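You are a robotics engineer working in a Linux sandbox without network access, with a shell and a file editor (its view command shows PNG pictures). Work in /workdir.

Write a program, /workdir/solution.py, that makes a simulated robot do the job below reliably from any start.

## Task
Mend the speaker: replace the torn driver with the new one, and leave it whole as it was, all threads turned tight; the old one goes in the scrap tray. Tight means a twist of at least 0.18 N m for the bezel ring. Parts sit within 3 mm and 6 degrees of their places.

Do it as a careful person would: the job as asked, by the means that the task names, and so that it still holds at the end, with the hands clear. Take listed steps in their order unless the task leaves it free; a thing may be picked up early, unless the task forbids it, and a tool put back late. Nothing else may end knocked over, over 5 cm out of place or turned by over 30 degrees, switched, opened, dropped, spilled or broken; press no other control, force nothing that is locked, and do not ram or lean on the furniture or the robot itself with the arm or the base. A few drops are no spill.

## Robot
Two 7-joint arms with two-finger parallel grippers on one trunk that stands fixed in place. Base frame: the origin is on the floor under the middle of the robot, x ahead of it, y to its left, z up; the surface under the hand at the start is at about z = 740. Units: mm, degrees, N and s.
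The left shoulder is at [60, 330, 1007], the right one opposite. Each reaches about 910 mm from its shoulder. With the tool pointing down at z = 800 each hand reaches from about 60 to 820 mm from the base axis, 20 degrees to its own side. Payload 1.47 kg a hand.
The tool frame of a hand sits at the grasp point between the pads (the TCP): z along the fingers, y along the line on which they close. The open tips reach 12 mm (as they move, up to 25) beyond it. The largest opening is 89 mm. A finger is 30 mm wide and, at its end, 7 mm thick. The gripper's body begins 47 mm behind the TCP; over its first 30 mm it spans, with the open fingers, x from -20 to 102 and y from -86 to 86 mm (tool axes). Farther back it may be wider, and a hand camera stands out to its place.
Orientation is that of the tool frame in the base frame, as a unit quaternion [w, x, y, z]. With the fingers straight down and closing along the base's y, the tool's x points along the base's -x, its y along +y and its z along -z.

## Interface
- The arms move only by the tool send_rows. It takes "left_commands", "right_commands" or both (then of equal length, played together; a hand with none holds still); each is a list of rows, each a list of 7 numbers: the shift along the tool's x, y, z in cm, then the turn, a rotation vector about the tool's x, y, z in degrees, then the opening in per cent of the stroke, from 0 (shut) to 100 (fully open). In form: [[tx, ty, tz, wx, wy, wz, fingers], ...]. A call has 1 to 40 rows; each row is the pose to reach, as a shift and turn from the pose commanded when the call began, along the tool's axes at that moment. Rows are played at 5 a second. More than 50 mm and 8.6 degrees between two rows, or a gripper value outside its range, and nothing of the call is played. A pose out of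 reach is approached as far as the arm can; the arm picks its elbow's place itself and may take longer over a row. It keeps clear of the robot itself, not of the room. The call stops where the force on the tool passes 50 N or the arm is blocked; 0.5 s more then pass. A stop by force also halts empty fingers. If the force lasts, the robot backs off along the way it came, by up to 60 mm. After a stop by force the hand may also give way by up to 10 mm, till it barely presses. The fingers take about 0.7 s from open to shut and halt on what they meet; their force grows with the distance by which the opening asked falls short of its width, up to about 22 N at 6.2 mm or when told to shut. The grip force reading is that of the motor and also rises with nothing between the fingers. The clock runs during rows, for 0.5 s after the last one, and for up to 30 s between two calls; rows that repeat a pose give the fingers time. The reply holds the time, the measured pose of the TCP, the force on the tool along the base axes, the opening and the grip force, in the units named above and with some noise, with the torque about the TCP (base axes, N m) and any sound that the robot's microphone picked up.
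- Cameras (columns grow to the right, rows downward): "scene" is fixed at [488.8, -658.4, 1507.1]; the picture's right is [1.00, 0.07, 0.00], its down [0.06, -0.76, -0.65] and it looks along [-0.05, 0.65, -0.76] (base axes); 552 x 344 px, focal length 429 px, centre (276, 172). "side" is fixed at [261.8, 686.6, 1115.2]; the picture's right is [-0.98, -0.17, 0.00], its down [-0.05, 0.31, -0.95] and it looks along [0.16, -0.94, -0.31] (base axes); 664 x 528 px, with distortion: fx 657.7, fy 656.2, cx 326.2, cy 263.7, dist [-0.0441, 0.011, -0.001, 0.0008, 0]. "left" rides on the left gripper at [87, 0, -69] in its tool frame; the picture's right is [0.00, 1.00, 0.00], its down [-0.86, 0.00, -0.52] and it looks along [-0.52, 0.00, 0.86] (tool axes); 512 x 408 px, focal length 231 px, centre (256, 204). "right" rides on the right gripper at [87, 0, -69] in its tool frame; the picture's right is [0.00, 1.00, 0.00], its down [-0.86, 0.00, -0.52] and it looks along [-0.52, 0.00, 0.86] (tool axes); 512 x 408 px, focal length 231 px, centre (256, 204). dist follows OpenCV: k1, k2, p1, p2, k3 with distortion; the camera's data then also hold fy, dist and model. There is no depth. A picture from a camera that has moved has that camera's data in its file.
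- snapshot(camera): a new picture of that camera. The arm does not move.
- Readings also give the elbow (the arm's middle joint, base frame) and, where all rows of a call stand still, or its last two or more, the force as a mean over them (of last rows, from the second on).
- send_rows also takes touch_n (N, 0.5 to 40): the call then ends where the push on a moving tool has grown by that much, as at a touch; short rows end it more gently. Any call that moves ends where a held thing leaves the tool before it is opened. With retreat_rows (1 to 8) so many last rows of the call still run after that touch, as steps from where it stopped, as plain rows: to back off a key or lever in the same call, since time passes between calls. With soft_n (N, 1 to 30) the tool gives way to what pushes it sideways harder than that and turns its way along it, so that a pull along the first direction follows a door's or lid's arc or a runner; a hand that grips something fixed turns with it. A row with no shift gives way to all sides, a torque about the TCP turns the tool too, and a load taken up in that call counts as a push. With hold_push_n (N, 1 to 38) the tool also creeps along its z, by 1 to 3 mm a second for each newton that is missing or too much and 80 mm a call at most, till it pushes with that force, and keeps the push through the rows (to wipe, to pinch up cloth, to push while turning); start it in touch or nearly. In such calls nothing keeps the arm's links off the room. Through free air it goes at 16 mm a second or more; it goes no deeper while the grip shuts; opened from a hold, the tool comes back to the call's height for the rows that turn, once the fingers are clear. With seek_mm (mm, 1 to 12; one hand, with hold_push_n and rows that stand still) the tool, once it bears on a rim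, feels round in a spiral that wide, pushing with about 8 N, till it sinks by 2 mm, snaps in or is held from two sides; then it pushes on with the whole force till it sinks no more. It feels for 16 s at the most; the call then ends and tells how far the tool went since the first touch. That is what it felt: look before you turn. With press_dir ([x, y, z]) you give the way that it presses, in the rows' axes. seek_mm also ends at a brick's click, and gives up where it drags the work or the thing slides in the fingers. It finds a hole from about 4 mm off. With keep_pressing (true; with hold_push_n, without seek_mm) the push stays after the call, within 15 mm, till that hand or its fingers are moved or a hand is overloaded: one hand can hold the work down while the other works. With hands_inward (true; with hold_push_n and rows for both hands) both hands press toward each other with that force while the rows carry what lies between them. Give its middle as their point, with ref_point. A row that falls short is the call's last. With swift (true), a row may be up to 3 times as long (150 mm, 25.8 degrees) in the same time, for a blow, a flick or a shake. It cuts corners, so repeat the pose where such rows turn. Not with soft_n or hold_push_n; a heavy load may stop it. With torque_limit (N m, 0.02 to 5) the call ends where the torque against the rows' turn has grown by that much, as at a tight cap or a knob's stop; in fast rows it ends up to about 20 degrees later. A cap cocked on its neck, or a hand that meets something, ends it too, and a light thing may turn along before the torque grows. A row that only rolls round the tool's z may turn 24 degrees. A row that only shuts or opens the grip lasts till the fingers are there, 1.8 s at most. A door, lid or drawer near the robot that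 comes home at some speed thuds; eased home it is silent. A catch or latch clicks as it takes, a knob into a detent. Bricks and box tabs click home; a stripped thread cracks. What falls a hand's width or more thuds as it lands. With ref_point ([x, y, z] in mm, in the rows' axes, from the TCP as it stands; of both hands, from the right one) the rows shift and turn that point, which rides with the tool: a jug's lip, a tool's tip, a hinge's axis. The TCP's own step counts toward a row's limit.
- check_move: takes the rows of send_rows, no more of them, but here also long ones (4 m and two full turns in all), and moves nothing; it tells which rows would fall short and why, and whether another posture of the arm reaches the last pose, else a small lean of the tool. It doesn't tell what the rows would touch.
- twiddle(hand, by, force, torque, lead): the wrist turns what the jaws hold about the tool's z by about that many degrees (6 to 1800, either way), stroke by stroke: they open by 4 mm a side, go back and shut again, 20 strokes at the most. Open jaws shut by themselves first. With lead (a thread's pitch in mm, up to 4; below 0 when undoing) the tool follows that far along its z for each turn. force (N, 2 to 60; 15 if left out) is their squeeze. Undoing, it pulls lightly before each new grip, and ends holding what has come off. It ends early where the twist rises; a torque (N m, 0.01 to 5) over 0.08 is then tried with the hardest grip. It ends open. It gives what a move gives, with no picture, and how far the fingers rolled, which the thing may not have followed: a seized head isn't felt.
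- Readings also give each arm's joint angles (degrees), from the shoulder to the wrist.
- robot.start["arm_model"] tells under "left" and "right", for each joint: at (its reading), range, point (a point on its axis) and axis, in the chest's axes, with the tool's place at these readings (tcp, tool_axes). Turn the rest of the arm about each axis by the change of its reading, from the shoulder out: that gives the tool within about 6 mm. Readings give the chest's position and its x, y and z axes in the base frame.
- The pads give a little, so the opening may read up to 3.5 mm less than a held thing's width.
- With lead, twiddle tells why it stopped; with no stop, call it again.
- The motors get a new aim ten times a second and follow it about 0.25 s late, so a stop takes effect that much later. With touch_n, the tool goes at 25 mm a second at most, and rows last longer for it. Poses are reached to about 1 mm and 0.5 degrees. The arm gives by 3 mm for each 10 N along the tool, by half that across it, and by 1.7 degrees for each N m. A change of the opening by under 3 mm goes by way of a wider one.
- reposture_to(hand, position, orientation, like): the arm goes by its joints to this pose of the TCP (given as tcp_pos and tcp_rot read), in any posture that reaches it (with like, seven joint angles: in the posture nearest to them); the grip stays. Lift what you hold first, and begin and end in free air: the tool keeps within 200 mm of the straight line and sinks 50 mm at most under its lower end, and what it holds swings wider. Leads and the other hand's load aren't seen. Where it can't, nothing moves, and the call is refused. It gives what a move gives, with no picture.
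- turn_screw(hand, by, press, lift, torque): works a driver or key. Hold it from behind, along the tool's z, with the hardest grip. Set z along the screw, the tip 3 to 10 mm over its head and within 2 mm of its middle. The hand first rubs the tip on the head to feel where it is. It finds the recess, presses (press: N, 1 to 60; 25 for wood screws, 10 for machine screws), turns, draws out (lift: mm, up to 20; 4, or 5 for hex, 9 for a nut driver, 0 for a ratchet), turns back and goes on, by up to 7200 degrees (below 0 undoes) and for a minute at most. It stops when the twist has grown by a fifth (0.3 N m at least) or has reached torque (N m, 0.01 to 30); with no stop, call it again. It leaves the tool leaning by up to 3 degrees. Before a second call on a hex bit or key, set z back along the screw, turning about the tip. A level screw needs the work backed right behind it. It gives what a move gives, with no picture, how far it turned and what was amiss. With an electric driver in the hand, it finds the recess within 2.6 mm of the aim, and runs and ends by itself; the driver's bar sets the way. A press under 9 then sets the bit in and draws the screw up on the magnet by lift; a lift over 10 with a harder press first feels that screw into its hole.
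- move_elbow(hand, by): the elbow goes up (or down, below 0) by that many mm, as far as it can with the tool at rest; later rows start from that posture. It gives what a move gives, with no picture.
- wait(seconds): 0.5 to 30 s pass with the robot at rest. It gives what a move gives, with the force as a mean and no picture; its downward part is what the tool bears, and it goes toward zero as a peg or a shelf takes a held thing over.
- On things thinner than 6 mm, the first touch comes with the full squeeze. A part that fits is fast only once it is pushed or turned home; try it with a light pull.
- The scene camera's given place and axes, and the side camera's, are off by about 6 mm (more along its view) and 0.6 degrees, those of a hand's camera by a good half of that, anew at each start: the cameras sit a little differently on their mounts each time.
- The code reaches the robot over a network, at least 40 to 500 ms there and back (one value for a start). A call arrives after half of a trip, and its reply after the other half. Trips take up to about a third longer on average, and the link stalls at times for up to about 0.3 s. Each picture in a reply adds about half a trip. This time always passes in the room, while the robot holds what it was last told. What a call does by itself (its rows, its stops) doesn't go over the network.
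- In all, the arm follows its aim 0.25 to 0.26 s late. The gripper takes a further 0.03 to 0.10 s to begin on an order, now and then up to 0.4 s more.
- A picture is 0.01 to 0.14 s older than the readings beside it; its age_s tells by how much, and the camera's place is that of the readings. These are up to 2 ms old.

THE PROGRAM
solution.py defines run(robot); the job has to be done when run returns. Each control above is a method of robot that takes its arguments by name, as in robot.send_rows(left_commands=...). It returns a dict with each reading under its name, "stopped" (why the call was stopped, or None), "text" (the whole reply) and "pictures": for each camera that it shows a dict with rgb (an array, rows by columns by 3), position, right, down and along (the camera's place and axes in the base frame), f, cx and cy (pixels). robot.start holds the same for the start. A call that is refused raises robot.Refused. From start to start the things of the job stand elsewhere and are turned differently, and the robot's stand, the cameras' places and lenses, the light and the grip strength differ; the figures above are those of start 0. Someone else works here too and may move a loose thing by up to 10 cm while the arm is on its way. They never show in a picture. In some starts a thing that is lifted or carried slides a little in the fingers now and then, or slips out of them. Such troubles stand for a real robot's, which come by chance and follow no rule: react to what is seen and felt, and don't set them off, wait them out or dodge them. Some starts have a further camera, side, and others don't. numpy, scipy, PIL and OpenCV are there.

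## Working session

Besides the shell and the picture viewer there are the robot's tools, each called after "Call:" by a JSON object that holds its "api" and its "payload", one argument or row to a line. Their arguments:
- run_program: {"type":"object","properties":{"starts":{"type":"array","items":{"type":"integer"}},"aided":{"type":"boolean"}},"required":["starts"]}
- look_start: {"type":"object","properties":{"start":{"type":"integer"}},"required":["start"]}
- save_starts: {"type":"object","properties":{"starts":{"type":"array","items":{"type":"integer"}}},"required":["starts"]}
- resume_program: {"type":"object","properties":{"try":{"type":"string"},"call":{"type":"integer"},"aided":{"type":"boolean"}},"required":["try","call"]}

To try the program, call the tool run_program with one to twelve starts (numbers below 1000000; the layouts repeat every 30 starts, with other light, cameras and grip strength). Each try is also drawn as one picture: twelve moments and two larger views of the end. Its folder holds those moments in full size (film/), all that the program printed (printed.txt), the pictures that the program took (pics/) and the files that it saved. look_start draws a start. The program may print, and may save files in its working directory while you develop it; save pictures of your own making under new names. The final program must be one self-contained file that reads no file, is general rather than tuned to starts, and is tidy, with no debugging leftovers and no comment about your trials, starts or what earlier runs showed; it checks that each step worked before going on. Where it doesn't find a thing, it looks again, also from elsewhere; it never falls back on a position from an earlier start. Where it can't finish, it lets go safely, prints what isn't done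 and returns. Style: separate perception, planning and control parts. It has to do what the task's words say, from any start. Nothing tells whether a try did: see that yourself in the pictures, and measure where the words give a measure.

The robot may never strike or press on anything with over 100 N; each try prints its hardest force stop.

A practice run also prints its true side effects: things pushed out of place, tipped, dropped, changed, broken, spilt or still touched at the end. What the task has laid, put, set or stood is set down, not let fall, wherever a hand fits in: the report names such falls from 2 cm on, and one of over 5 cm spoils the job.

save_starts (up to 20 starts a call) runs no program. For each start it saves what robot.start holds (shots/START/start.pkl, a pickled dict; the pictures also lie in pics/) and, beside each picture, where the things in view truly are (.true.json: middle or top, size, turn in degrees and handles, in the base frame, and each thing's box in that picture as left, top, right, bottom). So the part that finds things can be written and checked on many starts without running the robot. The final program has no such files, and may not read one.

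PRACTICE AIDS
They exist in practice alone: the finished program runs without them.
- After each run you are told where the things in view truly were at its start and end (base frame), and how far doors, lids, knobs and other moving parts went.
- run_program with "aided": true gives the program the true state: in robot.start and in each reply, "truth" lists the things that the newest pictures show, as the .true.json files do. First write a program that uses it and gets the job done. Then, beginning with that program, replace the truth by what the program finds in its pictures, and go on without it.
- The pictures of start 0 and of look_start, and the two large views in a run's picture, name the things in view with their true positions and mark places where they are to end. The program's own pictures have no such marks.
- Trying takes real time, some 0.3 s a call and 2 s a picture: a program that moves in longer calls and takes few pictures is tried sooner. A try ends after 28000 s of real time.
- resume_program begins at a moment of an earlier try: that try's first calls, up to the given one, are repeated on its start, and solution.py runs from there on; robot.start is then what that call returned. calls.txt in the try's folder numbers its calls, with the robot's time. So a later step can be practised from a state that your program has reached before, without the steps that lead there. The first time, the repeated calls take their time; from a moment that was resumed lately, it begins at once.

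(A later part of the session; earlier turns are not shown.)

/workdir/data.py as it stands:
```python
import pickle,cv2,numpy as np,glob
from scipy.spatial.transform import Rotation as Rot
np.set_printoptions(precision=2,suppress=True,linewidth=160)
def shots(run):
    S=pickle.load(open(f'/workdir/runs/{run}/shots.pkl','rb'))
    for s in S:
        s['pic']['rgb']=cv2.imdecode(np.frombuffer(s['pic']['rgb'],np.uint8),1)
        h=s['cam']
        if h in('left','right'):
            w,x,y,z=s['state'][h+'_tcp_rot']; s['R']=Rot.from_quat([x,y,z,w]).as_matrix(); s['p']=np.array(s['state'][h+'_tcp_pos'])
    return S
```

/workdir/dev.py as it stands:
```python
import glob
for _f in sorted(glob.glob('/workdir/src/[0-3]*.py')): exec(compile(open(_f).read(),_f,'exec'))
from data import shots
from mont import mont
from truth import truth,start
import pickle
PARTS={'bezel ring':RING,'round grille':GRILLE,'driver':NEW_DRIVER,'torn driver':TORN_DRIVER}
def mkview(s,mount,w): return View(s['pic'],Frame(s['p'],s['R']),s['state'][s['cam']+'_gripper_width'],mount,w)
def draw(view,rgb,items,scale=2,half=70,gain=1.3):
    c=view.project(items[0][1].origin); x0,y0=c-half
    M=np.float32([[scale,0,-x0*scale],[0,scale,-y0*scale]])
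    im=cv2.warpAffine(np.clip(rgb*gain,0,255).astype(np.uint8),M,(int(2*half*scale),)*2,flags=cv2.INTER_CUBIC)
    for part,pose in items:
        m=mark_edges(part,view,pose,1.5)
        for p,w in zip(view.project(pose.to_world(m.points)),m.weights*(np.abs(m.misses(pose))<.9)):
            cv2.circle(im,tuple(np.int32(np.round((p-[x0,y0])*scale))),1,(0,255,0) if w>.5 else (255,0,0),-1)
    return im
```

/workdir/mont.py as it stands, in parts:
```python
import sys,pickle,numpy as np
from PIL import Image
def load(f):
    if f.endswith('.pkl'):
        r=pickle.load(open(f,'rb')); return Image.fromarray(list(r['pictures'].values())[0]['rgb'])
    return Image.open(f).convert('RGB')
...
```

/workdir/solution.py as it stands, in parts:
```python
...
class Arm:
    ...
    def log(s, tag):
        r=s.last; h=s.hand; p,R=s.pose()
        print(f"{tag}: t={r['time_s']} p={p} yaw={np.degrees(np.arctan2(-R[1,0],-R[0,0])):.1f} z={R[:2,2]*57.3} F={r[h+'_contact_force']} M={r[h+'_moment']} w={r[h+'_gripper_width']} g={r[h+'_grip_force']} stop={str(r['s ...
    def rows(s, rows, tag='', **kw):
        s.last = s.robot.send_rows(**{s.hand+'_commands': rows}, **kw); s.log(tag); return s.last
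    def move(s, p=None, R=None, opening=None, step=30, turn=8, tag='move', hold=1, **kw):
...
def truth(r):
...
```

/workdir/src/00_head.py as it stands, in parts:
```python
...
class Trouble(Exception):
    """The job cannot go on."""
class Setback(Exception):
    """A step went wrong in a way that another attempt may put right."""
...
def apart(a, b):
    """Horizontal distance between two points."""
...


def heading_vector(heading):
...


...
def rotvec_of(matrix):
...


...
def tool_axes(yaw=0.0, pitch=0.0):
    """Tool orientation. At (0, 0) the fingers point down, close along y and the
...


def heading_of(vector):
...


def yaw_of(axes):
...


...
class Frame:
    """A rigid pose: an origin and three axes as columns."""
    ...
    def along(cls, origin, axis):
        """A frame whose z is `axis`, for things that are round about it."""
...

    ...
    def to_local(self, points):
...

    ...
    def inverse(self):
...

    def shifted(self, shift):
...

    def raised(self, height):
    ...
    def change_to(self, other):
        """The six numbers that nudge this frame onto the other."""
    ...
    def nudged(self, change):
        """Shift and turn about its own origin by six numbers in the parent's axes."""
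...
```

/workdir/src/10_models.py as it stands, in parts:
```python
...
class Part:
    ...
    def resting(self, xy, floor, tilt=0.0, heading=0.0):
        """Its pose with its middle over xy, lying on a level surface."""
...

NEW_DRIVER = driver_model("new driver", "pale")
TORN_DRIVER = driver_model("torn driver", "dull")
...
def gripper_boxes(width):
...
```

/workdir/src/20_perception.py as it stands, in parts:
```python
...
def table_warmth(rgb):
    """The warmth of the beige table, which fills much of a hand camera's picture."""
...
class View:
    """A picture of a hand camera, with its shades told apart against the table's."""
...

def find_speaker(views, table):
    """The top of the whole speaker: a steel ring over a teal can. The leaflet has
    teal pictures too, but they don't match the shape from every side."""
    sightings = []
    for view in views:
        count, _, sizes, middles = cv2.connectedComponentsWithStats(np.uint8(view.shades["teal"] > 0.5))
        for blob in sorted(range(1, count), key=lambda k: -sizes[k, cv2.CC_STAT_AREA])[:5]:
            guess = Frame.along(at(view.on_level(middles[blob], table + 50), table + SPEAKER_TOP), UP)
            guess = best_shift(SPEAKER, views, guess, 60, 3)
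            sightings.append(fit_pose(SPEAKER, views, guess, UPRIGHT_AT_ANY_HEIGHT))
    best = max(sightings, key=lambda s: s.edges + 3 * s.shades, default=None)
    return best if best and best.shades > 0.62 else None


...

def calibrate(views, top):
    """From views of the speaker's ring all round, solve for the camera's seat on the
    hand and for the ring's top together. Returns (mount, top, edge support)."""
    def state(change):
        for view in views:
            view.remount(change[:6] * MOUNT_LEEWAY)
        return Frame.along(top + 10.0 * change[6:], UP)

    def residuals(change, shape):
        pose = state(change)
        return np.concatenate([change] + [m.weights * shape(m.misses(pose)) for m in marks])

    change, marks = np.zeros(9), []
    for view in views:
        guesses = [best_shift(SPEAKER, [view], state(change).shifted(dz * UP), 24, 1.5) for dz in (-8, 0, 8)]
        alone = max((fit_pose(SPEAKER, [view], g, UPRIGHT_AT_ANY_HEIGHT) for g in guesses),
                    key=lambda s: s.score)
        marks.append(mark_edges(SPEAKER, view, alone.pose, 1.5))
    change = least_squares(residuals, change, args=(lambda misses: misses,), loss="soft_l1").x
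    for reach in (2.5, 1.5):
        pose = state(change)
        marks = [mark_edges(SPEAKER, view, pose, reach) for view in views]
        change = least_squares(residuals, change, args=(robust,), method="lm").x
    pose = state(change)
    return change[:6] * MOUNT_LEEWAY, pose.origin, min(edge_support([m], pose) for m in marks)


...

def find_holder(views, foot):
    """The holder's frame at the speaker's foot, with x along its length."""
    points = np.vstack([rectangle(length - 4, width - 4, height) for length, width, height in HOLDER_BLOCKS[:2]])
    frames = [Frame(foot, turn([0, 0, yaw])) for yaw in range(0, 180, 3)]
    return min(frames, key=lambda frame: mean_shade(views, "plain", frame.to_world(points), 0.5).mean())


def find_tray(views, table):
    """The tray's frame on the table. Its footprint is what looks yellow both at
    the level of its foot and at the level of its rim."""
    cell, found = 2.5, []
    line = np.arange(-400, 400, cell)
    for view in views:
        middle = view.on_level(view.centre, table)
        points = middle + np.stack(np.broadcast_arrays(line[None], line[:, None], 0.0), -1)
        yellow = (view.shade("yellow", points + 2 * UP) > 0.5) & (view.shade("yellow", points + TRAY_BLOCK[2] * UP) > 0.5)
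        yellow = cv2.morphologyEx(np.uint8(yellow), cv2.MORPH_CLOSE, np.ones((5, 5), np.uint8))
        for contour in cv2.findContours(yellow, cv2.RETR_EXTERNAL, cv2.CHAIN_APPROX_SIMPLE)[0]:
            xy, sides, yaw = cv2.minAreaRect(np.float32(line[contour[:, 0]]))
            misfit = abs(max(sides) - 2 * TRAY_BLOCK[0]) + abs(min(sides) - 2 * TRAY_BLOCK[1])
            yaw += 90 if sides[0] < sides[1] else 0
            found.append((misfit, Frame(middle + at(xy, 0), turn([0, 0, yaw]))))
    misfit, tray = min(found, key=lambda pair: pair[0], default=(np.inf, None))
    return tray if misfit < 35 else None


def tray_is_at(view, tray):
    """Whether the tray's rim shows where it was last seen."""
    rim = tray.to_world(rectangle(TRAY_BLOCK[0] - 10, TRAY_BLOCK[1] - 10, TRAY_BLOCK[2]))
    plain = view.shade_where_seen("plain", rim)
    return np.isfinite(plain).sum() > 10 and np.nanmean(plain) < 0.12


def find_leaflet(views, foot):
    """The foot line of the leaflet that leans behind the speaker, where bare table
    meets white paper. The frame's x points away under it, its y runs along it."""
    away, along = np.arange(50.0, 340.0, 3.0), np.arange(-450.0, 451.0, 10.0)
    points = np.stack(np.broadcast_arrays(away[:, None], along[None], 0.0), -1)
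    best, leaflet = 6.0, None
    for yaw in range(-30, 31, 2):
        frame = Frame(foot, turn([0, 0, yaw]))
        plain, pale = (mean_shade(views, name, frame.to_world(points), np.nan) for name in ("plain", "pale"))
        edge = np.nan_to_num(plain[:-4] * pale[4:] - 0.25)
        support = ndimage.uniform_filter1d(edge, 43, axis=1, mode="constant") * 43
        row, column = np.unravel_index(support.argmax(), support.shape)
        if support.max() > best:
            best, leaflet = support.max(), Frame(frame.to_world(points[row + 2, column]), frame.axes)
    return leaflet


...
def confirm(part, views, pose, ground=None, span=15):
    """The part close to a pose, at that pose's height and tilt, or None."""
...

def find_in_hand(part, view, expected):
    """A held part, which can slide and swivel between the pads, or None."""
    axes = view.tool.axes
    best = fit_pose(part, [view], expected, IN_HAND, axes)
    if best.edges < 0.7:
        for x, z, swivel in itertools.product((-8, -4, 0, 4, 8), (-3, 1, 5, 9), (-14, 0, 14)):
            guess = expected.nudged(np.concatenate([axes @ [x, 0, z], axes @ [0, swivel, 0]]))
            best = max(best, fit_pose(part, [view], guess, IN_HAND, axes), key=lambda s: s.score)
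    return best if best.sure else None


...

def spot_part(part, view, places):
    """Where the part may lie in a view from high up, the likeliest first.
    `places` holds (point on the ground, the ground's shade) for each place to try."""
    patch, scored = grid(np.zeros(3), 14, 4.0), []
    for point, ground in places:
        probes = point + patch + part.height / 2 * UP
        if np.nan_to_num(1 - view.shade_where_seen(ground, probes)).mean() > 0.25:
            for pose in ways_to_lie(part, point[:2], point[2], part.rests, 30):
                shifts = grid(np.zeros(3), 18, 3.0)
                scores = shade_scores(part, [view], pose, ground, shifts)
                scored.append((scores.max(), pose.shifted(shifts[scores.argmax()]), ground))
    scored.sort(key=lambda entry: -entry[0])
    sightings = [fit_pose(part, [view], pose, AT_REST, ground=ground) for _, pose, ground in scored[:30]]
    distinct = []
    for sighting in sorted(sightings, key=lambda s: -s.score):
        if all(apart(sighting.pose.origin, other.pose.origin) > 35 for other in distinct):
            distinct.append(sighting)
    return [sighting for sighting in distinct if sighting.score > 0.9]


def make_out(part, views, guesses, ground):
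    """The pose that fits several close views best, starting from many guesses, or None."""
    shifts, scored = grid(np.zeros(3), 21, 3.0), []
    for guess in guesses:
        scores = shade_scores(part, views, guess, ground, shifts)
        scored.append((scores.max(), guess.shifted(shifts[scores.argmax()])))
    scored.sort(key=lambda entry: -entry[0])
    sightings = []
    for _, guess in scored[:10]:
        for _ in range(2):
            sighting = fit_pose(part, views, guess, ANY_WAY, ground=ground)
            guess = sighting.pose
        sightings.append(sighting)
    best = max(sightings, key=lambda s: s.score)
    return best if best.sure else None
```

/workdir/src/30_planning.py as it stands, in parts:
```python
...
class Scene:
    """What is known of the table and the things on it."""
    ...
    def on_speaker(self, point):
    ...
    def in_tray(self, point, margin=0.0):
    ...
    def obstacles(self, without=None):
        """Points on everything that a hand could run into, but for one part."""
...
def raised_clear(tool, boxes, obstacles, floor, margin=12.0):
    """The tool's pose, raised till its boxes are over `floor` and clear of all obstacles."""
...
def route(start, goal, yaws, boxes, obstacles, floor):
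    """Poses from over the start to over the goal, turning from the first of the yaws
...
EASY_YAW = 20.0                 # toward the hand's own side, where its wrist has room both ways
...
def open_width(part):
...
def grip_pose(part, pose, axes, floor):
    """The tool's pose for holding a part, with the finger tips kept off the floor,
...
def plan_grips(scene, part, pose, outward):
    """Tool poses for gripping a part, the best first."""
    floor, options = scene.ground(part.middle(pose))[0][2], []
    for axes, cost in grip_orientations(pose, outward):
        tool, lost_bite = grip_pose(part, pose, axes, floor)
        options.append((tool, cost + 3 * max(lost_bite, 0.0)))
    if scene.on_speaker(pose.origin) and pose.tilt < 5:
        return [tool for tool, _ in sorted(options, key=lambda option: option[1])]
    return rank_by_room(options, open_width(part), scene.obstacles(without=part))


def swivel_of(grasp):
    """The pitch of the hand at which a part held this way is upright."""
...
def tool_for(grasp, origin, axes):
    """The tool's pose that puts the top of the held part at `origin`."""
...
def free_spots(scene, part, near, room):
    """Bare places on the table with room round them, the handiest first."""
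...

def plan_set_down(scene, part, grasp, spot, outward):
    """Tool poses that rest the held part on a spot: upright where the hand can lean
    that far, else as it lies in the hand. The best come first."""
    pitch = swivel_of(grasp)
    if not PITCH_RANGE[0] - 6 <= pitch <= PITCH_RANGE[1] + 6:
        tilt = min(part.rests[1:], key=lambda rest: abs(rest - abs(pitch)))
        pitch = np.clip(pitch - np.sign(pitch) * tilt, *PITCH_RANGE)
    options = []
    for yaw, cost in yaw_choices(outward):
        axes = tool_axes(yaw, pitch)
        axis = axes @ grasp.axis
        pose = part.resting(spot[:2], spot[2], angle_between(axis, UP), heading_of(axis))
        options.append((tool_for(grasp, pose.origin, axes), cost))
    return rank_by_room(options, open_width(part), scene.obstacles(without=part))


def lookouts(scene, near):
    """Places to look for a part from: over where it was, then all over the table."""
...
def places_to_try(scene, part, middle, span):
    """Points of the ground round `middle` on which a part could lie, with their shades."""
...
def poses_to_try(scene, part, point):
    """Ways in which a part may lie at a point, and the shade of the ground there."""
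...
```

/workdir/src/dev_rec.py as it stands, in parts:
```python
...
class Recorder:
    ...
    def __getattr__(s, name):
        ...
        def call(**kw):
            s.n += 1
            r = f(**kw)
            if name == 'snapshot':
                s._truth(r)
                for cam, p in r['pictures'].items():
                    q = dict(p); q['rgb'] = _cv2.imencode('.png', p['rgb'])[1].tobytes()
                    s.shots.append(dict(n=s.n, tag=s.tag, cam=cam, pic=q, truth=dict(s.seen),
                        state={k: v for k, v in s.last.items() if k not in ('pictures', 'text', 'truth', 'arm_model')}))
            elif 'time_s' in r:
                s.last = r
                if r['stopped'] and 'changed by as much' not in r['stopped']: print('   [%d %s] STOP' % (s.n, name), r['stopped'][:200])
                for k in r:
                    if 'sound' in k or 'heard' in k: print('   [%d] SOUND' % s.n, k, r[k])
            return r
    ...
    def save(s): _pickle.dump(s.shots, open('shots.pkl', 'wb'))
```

```bash
cd /workdir && cat > src/40_control.py <<'EOF'


# =============================================================================
# Control
# =============================================================================

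FAST, CARRYING, CAREFUL, GENTLE = 40.0, 20.0, 5.0, 1.5      # mm a row
ROW_TURN, MAX_ROWS = 8.0, 40
USUAL_JOINTS = [70.0, -30.0, -40.0, 120.0, -15.0, 85.0, -130.0]


class Hand:
    """One arm with its gripper and its camera."""

    def __init__(self, robot, side):
        self.robot, self.side, self.reading = robot, side, robot.start
        self.outward = 1 if side == "left" else -1
        self.shoulder = np.array([60.0, 330.0 * self.outward, 1007.0])
        self.aim = self.pose            # the pose last commanded, as well as it is known
        self.opening = 100.0
        self.mount = np.zeros(6)
        self.warmth = table_warmth(robot.start["pictures"][side]["rgb"])
        self.held, self.grasp = None, None      # the part in the hand, and its pose in the tool frame

    @property
    def pose(self):
        w, x, y, z = self.reading[f"{self.side}_tcp_rot"]
        return Frame(np.array(self.reading[f"{self.side}_tcp_pos"], float),
                     Rotation.from_quat([x, y, z, w]).as_matrix())

    @property
    def width(self):
        return self.reading[f"{self.side}_gripper_width"]

    @property
    def yaw(self):
        """The tool's yaw, with the full turns that the wrist's last joint tells."""
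        yaw = yaw_of(self.pose.axes)
        by_joint = self.outward * (self.reading[f"{self.side}_joint angles"][6] + 140)
        return yaw + 360 * round((by_joint - yaw) / 360)

    @property
    def part_pose(self):
        return self.pose @ self.grasp

    def yaw_for(self, tool):
        """A pose's yaw within the wrist's range."""
        return self.outward * ((self.outward * yaw_of(tool.axes) + 60) % 360 - 60)

    def easy_axes(self, more_yaw=0.0, pitch=0.0):
        return tool_axes(self.outward * (EASY_YAW + more_yaw), pitch)

    def boxes(self):
        """Boxes round the gripper and what it holds."""
        if self.held is None:
            return gripper_boxes(max(self.width, self.opening / 100 * STROKE))
        outline = self.held.outline(self.grasp)
        return np.vstack([gripper_boxes(self.width), [[outline.min(0), outline.max(0)]]])

    def grips(self, part):
        return abs(self.width - 2 * part.radius) < 4.0

    def view(self, picture):
        return View(picture, self.pose, self.width, self.mount, self.warmth)

    def look(self):
        return self.view(self.robot.snapshot(camera=self.side)["pictures"][self.side])

    def call(self, control, **arguments):
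        """Use a control that moves this hand; returns why it stopped early, if it did."""
        try:
            self.reading = getattr(self.robot, control)(**arguments)
        except self.robot.Refused as refusal:
            raise Setback(f"{control} was refused: {refusal}") from refusal
        return self.reading["stopped"] or ""

    def wait(self, seconds):
        self.call("wait", seconds=seconds)
        self.aim = self.pose

    def commands(self, poses):
        steps = [self.aim.inverse() @ pose for pose in poses]
        rows = [[*(step.origin / 10).tolist(), *rotvec_of(step.axes).tolist(), float(self.opening)] for step in steps]
        return {f"{self.side}_commands": rows}

    def reaches(self, poses):
        poses = poses[:-1][::len(poses) // (MAX_ROWS - 1) + 1] + poses[-1:]
        return f"{self.side} hand would fall short" not in self.robot.check_move(**self.commands(poses))

    def move(self, *goals, step=FAST, touch=None):
        """Go through the poses in straight lines. Returns whether a touch ended the move."""
        poses = [self.aim]
        for goal in goals:
            start, change = poses[-1], poses[-1].change_to(goal)
            count = int(max(np.linalg.norm(change[:3]) / step, np.linalg.norm(change[3:]) / ROW_TURN)) + 1
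            poses += [start.nudged(change * k / count) for k in range(1, count + 1)]
        poses = poses[1:] + poses[-1:]
        while poses:
            turned = [np.linalg.norm(self.aim.change_to(pose)[3:]) > 165 for pose in poses[:MAX_ROWS]]
            count = turned.index(True) if any(turned) else len(turned)
            stop = self.call("send_rows", **self.commands(poses[:count]), **({"touch_n": touch} if touch else {}))
            self.aim, poses = (self.pose, []) if stop else (poses[count - 1], poses[count:])
            if self.held and (not self.grips(self.held) or "left the tool" in stop):
                raise Setback(f"the {self.held.name} slipped out of the fingers")
            if stop and not (touch and "as much as was asked" in stop):
                raise Setback(f"the {self.side} arm stopped: {stop}")
        if not stop:
            self.check_arrival()
        return bool(stop)

    def check_arrival(self):
        """Compare the aim with the readings. Only part of a small miss is taken into the
        aim, since the joints stick and slip by about as much from move to move."""
        miss = self.aim.change_to(self.pose)
        if np.linalg.norm(miss[:3]) > 8 or np.linalg.norm(miss[3:]) > 4:
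            self.aim = self.pose
            raise Setback(f"the {self.side} arm fell short")
        self.aim = self.aim.nudged(0.6 * miss)

    def move_exactly(self, goal, step=CAREFUL):
        for _ in range(3):
            self.move(goal, step=step)
            if apart(self.pose.origin, goal.origin) < 0.45:
                break

    def set_width(self, width):
        self.opening = min(100.0, 100 * width / STROKE)
        self.move(self.aim)

    def reposture(self, tool):
        """Go to a pose high over the table in the arm's usual posture."""
        x, y, z, w = Rotation.from_matrix(tool.axes).as_quat().tolist()
        self.call("reposture_to", hand=self.side, position=tool.origin.tolist(), orientation=[w, x, y, z],
                  like=USUAL_JOINTS)
        self.aim = self.pose

    def twiddle(self, **arguments):
        stop = self.call("twiddle", hand=self.side, **arguments)
        self.aim, self.opening = self.pose, min(100.0, 100 * self.width / STROKE)
        return stop


def backed_off(tool, distance):
    return tool.shifted(-distance * tool.axis)


LOOK_DISTANCE = 38.0        # behind a grip, where the camera has the part in clear sight
EMPTY_HEIGHT, CARRY_HEIGHT = 110.0, 36.0    # of the lowest point of a hand on its way, over the table


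class Handler:
    """Finds, picks up, carries and sets down parts, with one hand at a time."""

    def __init__(self, robot, scene):
        self.scene = scene
        self.hands = [Hand(robot, "left"), Hand(robot, "right")]
        self.hand = None            # the one at work; the other is parked
        self.missing = {}           # for each part whose place isn't known, where to look first

    # ----- getting about

    def parking_pose(self, hand):
        return Frame(np.array([390.0, 430.0 * hand.outward, self.scene.table + 340]), hand.easy_axes())

    def park(self):
        if self.hand is not None:
            self.travel(self.parking_pose(self.hand))
            self.hand = None

    def use(self, hand):
        if hand is not self.hand:
            self.park()
            self.hand = hand

    def hands_for(self, *points):
        """Both hands, the one first that has the shorter reach to the points."""
        return sorted(self.hands, key=lambda hand: max(apart(hand.shoulder, point) for point in points)
                      - (110 if hand is self.hand else 0))

    def path_to(self, goal):
        hand = self.hand
        floor = self.scene.table + (CARRY_HEIGHT if hand.held else EMPTY_HEIGHT)
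        return route(hand.pose, goal, (hand.yaw, hand.yaw_for(goal)), hand.boxes(), self.scene.obstacles(), floor)

    def go_over(self, goal):
        """Rise, and go across to over the goal."""
        path, hand = self.path_to(goal), self.hand
        if path[0].origin[2] > hand.pose.origin[2] + 2:
            hand.move(path[0], step=10.0 if hand.held else FAST)
        hand.move(*path[1:], step=CARRYING if hand.held else FAST)

    def travel(self, goal):
        self.go_over(goal)
        if self.hand.pose.origin[2] > goal.origin[2] + 2:
            self.hand.move(goal, step=CARRYING)

    def first_in_reach(self, tools):
        return next((tool for tool in tools[:8] if self.hand.reaches(self.path_to(tool) + [tool])), None)

    def look_from(self, tool):
        """A view from this pose, or from as close over it as is safe; None if out of reach."""
        self.hand.opening = 100.0
        tool = raised_clear(tool, self.hand.boxes(), self.scene.obstacles(), self.scene.table + 65, margin=20)
        if self.first_in_reach([tool]) is None:
            return None
        self.travel(tool)
        return self.hand.look()

    # ----- finding

    def lose(self, part, near):
        self.scene.parts.pop(part, None)
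        self.missing[part] = near

    def locate(self, part):
        if part not in self.scene.parts:
            self.scene.parts[part] = self.search(part, self.missing[part])
        return self.scene.parts[part]

    def search(self, part, near):
        """Look for a part on the speaker if it was lost there, then from high up."""
        scene = self.scene
        if apart(near, scene.holder.origin) < 45 and (found := self.inspect(part, scene.seat(part).origin)):
            return found
        tried = []
        for lookout in lookouts(scene, near):
            self.use(self.hands_for(lookout)[0])
            view = self.look_from(Frame(at(lookout, scene.table + 200), tool_axes(5 * self.hand.outward)))
            if view is None:
                continue
            for sighting in spot_part(part, view, places_to_try(scene, part, lookout, 260))[:2]:
                point = part.middle(sighting.pose)
                if sum(apart(point, other) < 25 for other in tried) < 2:
                    tried.append(point)
                    if found := self.inspect(part, point):
                        return found
        if found := self.inspect(part, scene.seat(part).origin):
            return found
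        raise Trouble(f"the {part.name} is nowhere to be seen")

    def inspect(self, part, point):
        """Look at a point closely from three sides. Returns the part's pose, if it is there."""
        self.use(self.hands_for(point)[0])
        tools = [Frame(point + 60 * UP, self.hand.easy_axes(*angles)) for angles in ((0, 0), (0, 25), (80, 0))]
        views = [view for view in map(self.look_from, tools) if view is not None]
        sighting = make_out(part, views, *poses_to_try(self.scene, part, point)) if views else None
        return sighting and settled(self.scene, part, sighting.pose)

    def see(self, part, pose):
        """Check with one picture that a part is at about this pose, and note its exact one."""
        ground = None if self.scene.on_speaker(pose.origin) else self.scene.ground(pose.origin)[1]
        sighting = confirm(part, [self.hand.look()], pose, ground)
        if sighting is None:
            self.lose(part, pose.origin)
            raise Setback(f"the {part.name} is not where it was")
        self.scene.parts[part] = sighting.pose
        return sighting.pose

    def check_grasp(self):
        """See how the held part sits between the pads now."""
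        hand = self.hand
        sighting = find_in_hand(hand.held, hand.look(), hand.part_pose)
        if sighting is not None:
            hand.grasp = hand.pose.inverse() @ sighting.pose
        return sighting is not None

    # ----- picking up

    def reach_for(self, part, *then):
        """Bring a hand's open fingers round a part; `then` are the places it goes to next."""
        pose = self.locate(part)
        for hand in self.hands_for(pose.origin, *then):
            self.use(hand)
            hand.opening = 100 * open_width(part) / STROKE
            grip = self.first_in_reach(plan_grips(self.scene, part, pose, hand.outward))
            if grip is not None:
                break
        else:
            raise Trouble(f"the {part.name} is out of reach")
        self.travel(backed_off(grip, LOOK_DISTANCE))
        pose = self.see(part, pose)
        grip, _ = grip_pose(part, pose, grip.axes, self.scene.ground(part.middle(pose))[0][2])
        hand.move(backed_off(grip, LOOK_DISTANCE - 5), step=CARRYING)
        if hand.move(grip, step=CAREFUL, touch=6.0):
            self.lose(part, pose.origin)
            raise Setback(f"the fingers met something beside the {part.name}")
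        return pose

    def take(self, part):
        """Shut the fingers on a part, and check by width and by sight that they have it."""
        hand, pose = self.hand, self.scene.parts[part]
        hand.set_width(0)
        self.lose(part, pose.origin)
        if not hand.grips(part):
            raise Setback(f"the fingers missed the {part.name}")
        hand.held, hand.grasp = part, hand.pose.inverse() @ pose
        hand.grasp.origin[1] = 0.0
        if not self.check_grasp():
            hand.held = None
            raise Setback(f"the {part.name} does not sit in the fingers as it should")

    # ----- setting down

    def lower(self, tool):
        """Feel the way down to where the held part should come to rest at this tool pose.
        Returns how much higher it was stopped, or None if it met nothing."""
        hand = self.hand
        touched = hand.pose.origin[2] > tool.origin[2] + 8 and hand.move(tool.raised(5), step=CAREFUL, touch=3.0)
        touched = touched or hand.move(tool.raised(-4), step=GENTLE, touch=2.5)
        return hand.pose.origin[2] - tool.origin[2] if touched else None

    def let_go(self, pose):
        """Open the fingers from a part that rests at about this pose, back off and look at it."""
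        hand, part = self.hand, self.hand.held
        hand.held, self.scene.parts[part] = None, pose
        hand.set_width(open_width(part))
        hand.move(backed_off(hand.aim, LOOK_DISTANCE), step=10.0)
        return self.see(part, pose)

    def set_down(self, spot, check_place=lambda view: None):
        """Rest the held part on level ground. Returns False if the place won't do."""
        hand, part = self.hand, self.hand.held
        tool = self.first_in_reach(plan_set_down(self.scene, part, hand.grasp, spot, hand.outward))
        if tool is None:
            return False
        self.go_over(tool)
        check_place(hand)
        grasp_known = self.check_grasp()
        pose = hand.part_pose
        pose = part.resting(spot[:2], spot[2], pose.tilt, heading_of(pose.axis))
        height = self.lower(tool_for(hand.grasp, pose.origin, tool.axes))
        if height is None or (height > 4 and self.check_grasp() and grasp_known
                              and hand.part_pose.origin[2] > pose.origin[2] + 4):
            return False
        self.let_go(settled(self.scene, part, pose, within=15))
        return True

    def set_aside(self):
        """Stand the held part on a free place near the speaker."""
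        hand = self.hand
        near = self.scene.holder.origin + [-60.0, 100.0 * hand.outward, 0.0]
        room = 85 if abs(swivel_of(hand.grasp)) < 15 else 130
        refused = []
        for spot in free_spots(self.scene, hand.held, near, room):
            if all(apart(spot, other) > 60 for other in refused):
                if self.set_down(spot):
                    return
                refused.append(spot)
        raise Trouble(f"there is no free place for the {hand.held.name}")

    def recover(self):
        """After a setback, get back to an empty, open hand clear of the work."""
        hand = self.hand
        if hand is None:
            return
        hand.wait(2.0)
        if hand.held and not hand.grips(hand.held):
            self.lose(hand.held, hand.pose.origin)
            hand.held = None
        if hand.held:
            self.check_grasp()
            self.set_aside()
        elif hand.pose.origin[2] < self.scene.table + 200:
            hand.set_width(max(hand.width + 14, 62))
            hand.move(backed_off(hand.aim, 30), step=CAREFUL, touch=10.0)
EOF
cat >> src/30_planning.py <<'EOF'


def settled(scene, part, pose, within=4.0):
    """A pose that is nearly one of the part's resting poses, made exactly so."""
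    middle = part.middle(pose)
    tilt = min(part.rests, key=lambda rest: abs(rest - pose.tilt))
    if scene.on_speaker(pose.origin):
        exact = Frame.along(at(pose.origin, scene.seat(part).origin[2]), UP)
        return exact if pose.tilt < 2 and abs(exact.origin[2] - pose.origin[2]) < 1.2 else pose
    exact = part.resting(middle[:2], scene.ground(middle)[0][2], tilt, heading_of(pose.axis))
    return exact if abs(tilt - pose.tilt) < within and abs(exact.origin[2] - pose.origin[2]) < within else pose
EOF
cat > src/50_job.py <<'EOF'


TIGHTENING_TORQUE = 0.3     # well over the 0.18 that counts as tight
SEAT_TOLERANCE = {NEW_DRIVER: 1.3, GRILLE: 1.0}     # off the speaker's axis, for the ring to pass over
MAX_ACTIONS = 36


class Job:
    """Mends the speaker. It always takes the first goal that isn't met yet, so
    that whatever goes wrong on the way is put right before the work goes on."""

    GOALS = {TORN_DRIVER: "put the torn driver in the scrap tray", NEW_DRIVER: "fit the new driver",
             GRILLE: "put the grille back", RING: "screw the bezel ring on tight"}

    def __init__(self, robot):
        self.robot, self.scene = robot, Scene()
        self.handler = Handler(robot, self.scene)
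        self.tight = False

    # ----- getting ready

    def get_ready(self):
        """Find everything and calibrate both hand cameras before anything is touched."""
        handler, scene = self.handler, self.scene
        views = [hand.view(self.robot.start["pictures"][hand.side]) for hand in handler.hands]
        for hand in sorted(handler.hands, key=lambda hand: -abs(hand.pose.origin[1])):
            hand.move(Frame(at(hand.pose.origin, scene.table + 360), hand.pose.axes))
            hand.reposture(handler.parking_pose(hand))
        self.note_speaker(self.look_for_speaker(views))
        tops = [self.calibrate(hand) for hand in handler.hands]
        self.note_speaker(np.mean(tops, 0))
        scene.holder = find_holder(scene.survey, scene.holder.origin)
        scene.leaflet = find_leaflet(scene.survey, scene.holder.origin)
        scene.tray = find_tray(scene.survey, scene.table) or self.look_for_tray(scene.holder.origin)
        handler.lose(NEW_DRIVER, scene.holder.origin + [-60.0, 0.0, 0.0])
        places = places_to_try(scene, NEW_DRIVER, scene.holder.origin, 420)
        sightings = [sighting for view in scene.survey for sighting in spot_part(NEW_DRIVER, view, places)]
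        best = max(sightings, key=lambda sighting: sighting.score, default=None)
        if best and best.sure:
            scene.parts[NEW_DRIVER] = best.pose
        elif best:
            handler.lose(NEW_DRIVER, best.pose.origin)
        handler.locate(NEW_DRIVER)

    def look_for_speaker(self, views):
        """The top of the speaker, from the given views or else from further ones."""
        handler = self.handler
        found = find_speaker(views, self.scene.table)
        for hand, (x, y) in itertools.product(handler.hands, ((420, 250), (420, 30), (300, 130))):
            if found:
                break
            hand.move(Frame(np.array([x, y * hand.outward, self.scene.table + 320]), hand.easy_axes()))
            views = views[-1:] + [hand.look()]
            hand.move(handler.parking_pose(hand))
            found = find_speaker(views, self.scene.table)
        if not found:
            raise Trouble("the speaker is nowhere to be seen")
        return at(found.pose.origin, self.scene.table + SPEAKER_TOP)

    def note_speaker(self, top):
        scene = self.scene
        scene.table = top[2] - SPEAKER_TOP
        scene.holder = Frame(at(top, scene.table), np.eye(3))
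        scene.parts.update({part: scene.seat(part) for part in (TORN_DRIVER, GRILLE, RING)})

    def calibrate(self, hand):
        """Measure the hand camera's seat on the speaker's ring, and survey the table
        on that hand's side. Returns the middle of the ring's top."""
        handler, scene = self.handler, self.scene
        handler.use(hand)
        top = scene.seat(RING).origin
        for _ in range(3):
            views = []
            for height, more_yaw, pitch in ((90, 0, 0), (40, 0, 35), (40, 0, -12), (35, 60, 10), (35, 150, 0)):
                handler.travel(Frame(top + height * UP, hand.easy_axes(more_yaw, pitch)))
                views.append(hand.look())
            hand.mount, top, support = calibrate(views, top)
            if support > 0.4:
                break
        else:
            raise Trouble(f"the {hand.side} camera cannot make out the bezel ring")
        for side_step in (20, 190):
            tool = Frame(top + [-30.0, side_step * hand.outward, 150.0], tool_axes(5 * hand.outward))
            handler.travel(tool)
            scene.survey.append(hand.look())
        return top

    def look_for_tray(self, near):
        handler, scene = self.handler, self.scene
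        for lookout in lookouts(scene, near):
            handler.use(handler.hands_for(lookout)[0])
            view = handler.look_from(Frame(at(lookout, scene.table + 230), handler.hand.easy_axes()))
            if view and (tray := find_tray([view], scene.table)):
                return tray
        raise Trouble("the scrap tray is nowhere to be seen")

    # ----- goals

    def is_met(self, part):
        pose = self.scene.parts.get(part)
        if pose is None:
            return False
        if part is RING:
            return self.tight
        if part is TORN_DRIVER:
            return self.scene.in_tray(part.middle(pose), margin=-12)
        seat = self.scene.seat(part).origin
        return pose.tilt < 3 and abs(pose.origin[2] - seat[2]) < 1.5 and apart(pose.origin, seat) < SEAT_TOLERANCE[part]

    def unmet(self):
        return [part for part in self.GOALS if not self.is_met(part)]

    def advance(self):
        """Do the next thing toward the first goal that isn't met."""
        handler, scene = self.handler, self.scene
        lost = [part for part in (RING, GRILLE, NEW_DRIVER, TORN_DRIVER) if part not in scene.parts]
        if lost:
            handler.locate(lost[0])
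            return
        part = self.unmet()[0]
        stack = [other for other in reversed(self.GOALS) if scene.on_speaker(scene.parts[other].origin)]
        later = list(self.GOALS)[list(self.GOALS).index(part) + 1:]
        if stack and stack[0] in later and (part is not TORN_DRIVER or part in stack):
            self.pick_up(stack[0])
            handler.set_aside()
        elif part is TORN_DRIVER:
            self.scrap()
        else:
            self.pick_up(part, scene.holder.origin)
            if abs(swivel_of(handler.hand.grasp)) > 10:
                handler.set_aside()
            elif part is RING:
                self.screw_on()
            else:
                self.fit(part)

    # ----- steps

    def pick_up(self, part, *then):
        pose = self.handler.reach_for(part, *then)
        if part is RING and self.scene.on_speaker(pose.origin) and pose.tilt < 5 \
                and pose.origin[2] < self.scene.seat(RING).origin[2] + RING_RISE + 2:
            self.unscrew()
        self.handler.take(part)

    def unscrew(self):
        handler, hand = self.handler, self.handler.hand
        pose = self.scene.parts[RING]
        grasp, effort, self.tight = hand.pose.inverse() @ pose, {}, False
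        handler.lose(RING, pose.origin)
        for _ in range(6):
            stop = hand.twiddle(by=-1500, force=25, lead=-THREAD_PITCH, **effort)
            if "come off" in stop:
                self.scene.parts[RING] = hand.pose @ grasp
                return
            if "twist" in stop:
                effort = {"torque": 1.0}
            elif stop:
                break
        raise Setback("the bezel ring did not come off")

    def scrap(self):
        handler, scene = self.handler, self.scene
        scene.tray = self.look_for_tray(scene.tray.origin)
        self.pick_up(TORN_DRIVER, scene.tray.origin)

        def check_tray(hand):
            if not tray_is_at(hand.look(), scene.tray):
                raise Setback("the scrap tray is not where it was")

        leaning = 15 < abs(swivel_of(handler.hand.grasp)) < 165
        if leaning or not handler.set_down(scene.tray.origin + TRAY_FLOOR * UP, check_tray):
            handler.set_aside()

    def tool_to_seat(self, origin):
        """The tool's pose that holds the part upright with its top at `origin`."""
        hand = self.handler.hand
        swivel = swivel_of(hand.grasp)
        return tool_for(hand.grasp, origin, hand.easy_axes(0, swivel if abs(swivel) > 1.5 else 0.0))

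    def bring_over_speaker(self, seat):
        self.handler.go_over(self.tool_to_seat(seat))
        if not self.handler.check_grasp() or abs(swivel_of(self.handler.hand.grasp)) > 10:
            raise Setback(f"the {self.handler.hand.held.name} has turned in the fingers")

    def fit(self, part):
        """Lay the held driver or grille on the speaker, and centre it before letting go."""
        handler, hand, seat = self.handler, self.handler.hand, self.scene.seat(part)
        self.bring_over_speaker(seat.origin)
        hand.move(self.tool_to_seat(at(seat.origin, hand.part_pose.origin[2])), step=CAREFUL)
        for attempt in range(5):
            handler.lower(self.tool_to_seat(seat.origin))
            view = hand.look()
            free = find_in_hand(part, view, hand.part_pose)
            if free is not None:
                hand.grasp = hand.pose.inverse() @ free.pose
            if abs(hand.part_pose.origin[2] - seat.origin[2]) < 2.0:
                rested = confirm(part, [view], at_height(hand.part_pose, seat.origin[2]), span=3)
                if rested is not None:
                    hand.grasp = hand.pose.inverse() @ rested.pose
                if apart(hand.part_pose.origin, seat.origin) < 0.45 + 0.1 * attempt:
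                    handler.let_go(Frame.along(at(hand.part_pose.origin, seat.origin[2]), UP))
                    return
            hand.move(hand.aim.raised(2.5), step=CAREFUL)
            hand.move_exactly(self.tool_to_seat(at(seat.origin, hand.part_pose.origin[2])))
        raise Setback(f"the {part.name} would not settle in its seat")

    def screw_on(self):
        """Lower the held ring over the grille to the start of its thread, and tighten it."""
        handler, hand = self.handler, self.handler.hand
        start = self.scene.seat(RING).raised(RING_RISE)
        self.bring_over_speaker(start.origin)
        for offset in [np.zeros(3)] * 2 + [0.9 * heading_vector(heading) for heading in range(0, 360, 72)]:
            hand.move_exactly(self.tool_to_seat(at(start.origin + offset, hand.part_pose.origin[2])))
            hand.move(self.tool_to_seat(start.origin + offset).raised(-3), step=GENTLE, touch=3.0)
            handler.check_grasp()
            if hand.part_pose.origin[2] < start.origin[2] + 2.0:
                break
            hand.move(hand.aim.raised(3), step=CAREFUL)
        else:
            handler.lose(GRILLE, start.origin)
            raise Setback("the bezel ring would not pass over the grille")
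        self.tighten(start)

    def tighten(self, start):
        handler, hand, seat = self.handler, self.handler.hand, self.scene.seat(RING)
        hand.held = None
        handler.lose(RING, start.origin)
        hand.set_width(open_width(RING))
        hand.move_exactly(grip_pose(RING, start, hand.easy_axes(), self.scene.table)[0])
        for _ in range(4):
            stop = hand.twiddle(by=1500, force=20, lead=THREAD_PITCH, torque=TIGHTENING_TORQUE)
            if stop:
                break
        hand.set_width(STROKE)
        pose = handler.inspect(RING, seat.origin)
        if pose is not None:
            self.scene.parts[RING] = pose
            self.tight = "rose to the torque" in stop and pose.tilt < 3 and np.linalg.norm(pose.origin - seat.origin) < 1.8

    # ----- the whole job

    def work(self):
        self.get_ready()
        upset = False
        for _ in range(MAX_ACTIONS):
            try:
                if upset:
                    self.handler.recover()
                upset = False
                if not self.unmet():
                    return
                self.advance()
            except Setback as setback:
                print(f"Setback: {setback}.")
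                upset = True
        raise Trouble("too much has gone wrong")

    def leave(self):
        """Set down whatever is held, and take the hands clear."""
        for action in (self.handler.recover if self.handler.hand and self.handler.hand.held else None, self.handler.park):
            try:
                if action:
                    action()
            except (Setback, Trouble) as problem:
                print(f"While leaving: {problem}.")


def run(robot):
    job = Job(robot)
    try:
        job.work()
    except (Setback, Trouble) as problem:
        print(f"Stopped: {problem}.")
    job.leave()
    left_over = [Job.GOALS[part] for part in job.unmet()]
    print("Not done: " + "; ".join(left_over) + "." if left_over else "The speaker is mended.")
EOF
cat >> src/30_planning.py <<'EOF'


def at_height(pose, z):
    return Frame(at(pose.origin, z), pose.axes)
EOF
cat > src/dev_hooks.py <<'EOF'

# ---- development hooks (not part of the final program) ----
import traceback as _tb, time as _time
np.set_printoptions(precision=1, suppress=True, linewidth=200)
_LOG = open('log.txt', 'w')
_NAMES = {'bezel ring': 'bezel ring', 'grille': 'round grille', 'new driver': 'driver', 'torn driver': 'torn driver'}
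_REC = None
def log(*a): print('[%d %.0fs]' % (_REC.n, _REC.last['time_s']), *a, file=_LOG, flush=True)
def _fmt(x):
    if isinstance(x, Frame): return 'F(%s t%.1f h%.0f)' % (x.origin, x.tilt, heading_of(x.axis))
    if isinstance(x, Sighting): return 'S(%s e%.2f s%.2f)' % (_fmt(x.pose), x.edges, x.shades)
    if isinstance(x, Part): return x.name
    if isinstance(x, Hand): return x.side
    if isinstance(x, (list, tuple)): return '[' + ' '.join(_fmt(y) for y in x[:3]) + ']'
    if isinstance(x, View): return 'V'
    if isinstance(x, float): return '%.2f' % x
    return str(x)[:90] if not callable(x) else 'fn'
def _true(part):
    t = _REC.seen.get(_NAMES.get(part.name))
    return 'TRUE %s t%s' % (t['centre'], t['tilt']) if t else ''
def _wrap_fn(name):
    f = globals()[name]
    def g(*a, **k):
        t = _time.process_time(); r = f(*a, **k); extra = ''
        if a and isinstance(a[0], Part):
            s = r[0] if isinstance(r, list) and r else r
            extra = a[0].name + (' mid %s ' % a[0].middle(s.pose) if isinstance(s, Sighting) else ' ') + _true(a[0])
        log('   ', name, _fmt(r), extra, '%.1fs' % (_time.process_time() - t)); return r
    globals()[name] = g
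def _wrap(cls, name, after=None):
    f = getattr(cls, name)
    def g(self, *a, **k):
        old = _REC.tag; _REC.tag = name + ' ' + ' '.join(x.name for x in a if isinstance(x, Part))
        if not after: log(name, *map(_fmt, a))
        try: r = f(self, *a, **k)
        except Exception as e:
            if not getattr(e, 'logged', 0): log('  !!', name, repr(e)[:200]); e.logged = 1
            raise
        finally: _REC.tag = old
        if after: log('   ', name, *map(_fmt, a), '->', _fmt(r), after(self))
        return r
    setattr(cls, name, g)
for _n in ('find_speaker', 'calibrate', 'find_tray', 'find_leaflet', 'find_holder', 'spot_part', 'make_out', 'confirm', 'find_in_hand', 'tray_is_at'): _wrap_fn(_n)
for _n in ('reach_for', 'take', 'set_down', 'let_go', 'search', 'inspect', 'recover', 'turn_over'):
    if hasattr(Handler, _n): _wrap(Handler, _n)
for _n in ('calibrate', 'unscrew', 'scrap', 'fit', 'screw_on', 'tighten', 'look_for_tray'): _wrap(Job, _n)
_wrap(Handler, 'lower', lambda s: 'tcp %s F %s' % (s.hand.pose.origin, s.hand.reading[s.hand.side + '_contact_force']))
_wrap(Handler, 'check_grasp', lambda s: 'grasp %s sw %.1f w %s' % (s.hand.grasp.origin, swivel_of(s.hand.grasp), s.hand.width))
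_wrap(Hand, 'twiddle', lambda s: 'tcp %s rolled %s' % (s.pose.origin, s.reading.get('fingers rolled')))
_look = Hand.look
def _look2(self):
    v = _look(self); _REC.shots[-1].update(mount=np.array(self.mount), w=self.warmth, held=self.held and self.held.name); return v
Hand.look = _look2
_final_run = run
def run(robot):
    global _REC
    _REC = Recorder(robot); _REC.log = log
    try: (globals().get('dev_run') or _final_run)(_REC)
    except Exception: print(_tb.format_exc()[-900:]); log(_tb.format_exc())
    finally: _REC.save()
EOF
python3 - <<'EOF'
p='/workdir/src/dev_rec.py'; s=open(p).read()
s=s.replace("print('   [%d %s] STOP' % (s.n, name), r['stopped'][:200])","s.log('   STOP', name, r['stopped'][:120], r['left_tcp_pos'] if 'left_commands' in kw or kw.get('hand')=='left' else r['right_tcp_pos'])")
s=s.replace("print('   [%d] SOUND' % s.n, k, r[k])","s.log('   SOUND', k, r[k])")
s=s.replace("            return r\n        return call","            elif name == 'check_move' and 'every row' not in r['text']: s.log('   CHECK', r['text'][:160].replace('\\n',' '))\n            return r\n        return call")
open(p,'w').write(s)
EOF
cat > build.sh <<'EOF'
#!/bin/bash
# build.sh final | dev [experiment.py]
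cd /workdir
cat src/[0-5]*.py > solution.py
if [ "$1" = dev ]; then cat src/dev_rec.py src/dev_hooks.py $2 >> solution.py; fi
python3 -m py_compile solution.py && wc -l solution.py
EOF
chmod +x build.sh; ./build.sh dev
cat > t3.py <<'EOF'
exec(open('dev.py').read())
import time
for s in range(30):
  d=start(s); V=[]; T=truth(s)
  for h in('left','right'):
    P=d['pictures'][h]; x=d[h+'_tcp_rot']
    V.append(View(P,Frame(np.array(d[h+'_tcp_pos']),Rotation.from_quat([*x[1:],x[0]]).as_matrix()),88.9,np.zeros(6),table_warmth(P['rgb'])))
  foot=at(T['bezel ring']['centre'],740); t0=time.time()
  H=find_holder(V,foot); L=find_leaflet(V,foot); Y=find_tray(V,740)
  sc=Scene(holder=H,tray=Y,leaflet=L); sc.parts={p:sc.seat(p) for p in (TORN_DRIVER,GRILLE,RING)}
  pl=places_to_try(sc,NEW_DRIVER,foot,420); t1=time.time(); S=sorted([x for v in V for x in spot_part(NEW_DRIVER,v,pl)],key=lambda s:-s.score)
  lt=T['leaflet']
  print(s,'H%.0f'%heading_of(H.axes[:,0]),'L',L and (np.round(L.to_local(lt['centre'])[:2]),round(heading_of(L.axes[:,0])-lt['yaw']-90)),'T',Y and (np.round(Y.origin[:2]-T['scrap tray']['centre'][:2]),round((heading_of(Y.axes[:,0])-T['scrap tray']['yaw']+90)%180-90)),
   'D',[(round(apart(x.pose.origin,T['driver']['centre'])),round(x.pose.tilt),round(x.edges,2),round(x.shades,2)) for x in S[:3]],'%.1f %.1f'%(t1-t0,time.time()-t1))
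EOF
python3 t3.py
```

```text
1640 solution.py
0 H93 L (array([93., -1.]), 0) T (array([-2., 12.]), 0) D [(4, 0, np.float32(0.93), np.float64(0.9)), (4, 67, np.float32(0.77), np.float64(0.95)), (290, 67, np.float32(0.67), np.float64(0.62))] 2.5 24.6
1 H87 L (array([92.,  4.]), 1) T (array([ 2., -3.]), 0) D [(7, 1, np.float32(0.9), np.float64(0.88)), (3, 0, np.float32(0.79), np.float64(0.75)), (177, 67, np.float32(0.43), np.float64(0.74))] 2.5 23.6
2 H93 L (array([94.,  1.]), 0) T (array([0., 8.]), -2) D [(2, 0, np.float32(0.95), np.float64(0.86)), (0, 0, np.float32(0.83), np.float64(0.75))] 2.1 17.7
3 H87 L (array([94., 10.]), 0) T (array([-13., -10.]), 85) D [(6, 0, np.float32(1.0), np.float64(0.86)), (185, 67, np.float32(0.27), np.float64(0.64))] 2.2 12.8
4 H90 L (array([92., -3.]), 0) T (array([1., 3.]), -1) D [(1, 0, np.float32(0.93), np.float64(0.89)), (5, 1, np.float32(0.91), np.float64(0.88)), (36, 67, np.float32(0.39), np.float64(0.51))] 2.1 15.3
5 H90 L (array([96., -1.]), 0) T (array([ 3., -1.]), 0) D [(10, 0, np.float32(0.79), np.float64(0.82)), (287, 67, np.float32(0.42), np.float64(0.53)), (263, 67, np.float32(0.38), np.float64(0.53))] 2.2 13.3
6 H90 L (array([98.,  3.]), 0) T (array([-6.,  2.]), -1) D [(5, 0, np.float32(0.93), np.float64(0.88)), (5, 0, np.float32(0.84), np.float64(0.85)), (61, 67, np.float32(0.47), np.float64(0.58))] 2.4 15.3
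7 H90 L (array([93.,  5.]), 1) T (array([-1., -3.]), 0) D [(2, 1, np.float32(0.95), np.float64(0.88)), (4, 1, np.float32(0.91), np.float64(0.85)), (287, 67, np.float32(0.5), np.float64(0.78))] 2.5 15.0
8 H87 L (array([93., -5.]), -1) T (array([ 2., -2.]), 0) D [(8, 1, np.float32(0.93), np.float64(0.91)), (7, 0, np.float32(0.85), np.float64(0.72)), (180, 180, np.float32(0.38), np.float64(0.75))] 2.3 19.0Traceback (most recent call last):
  File "/workdir/t3.py", line 12, in <module>
    lt=T['leaflet']
       ~^^^^^^^^^^^
KeyError: 'leaflet'
```

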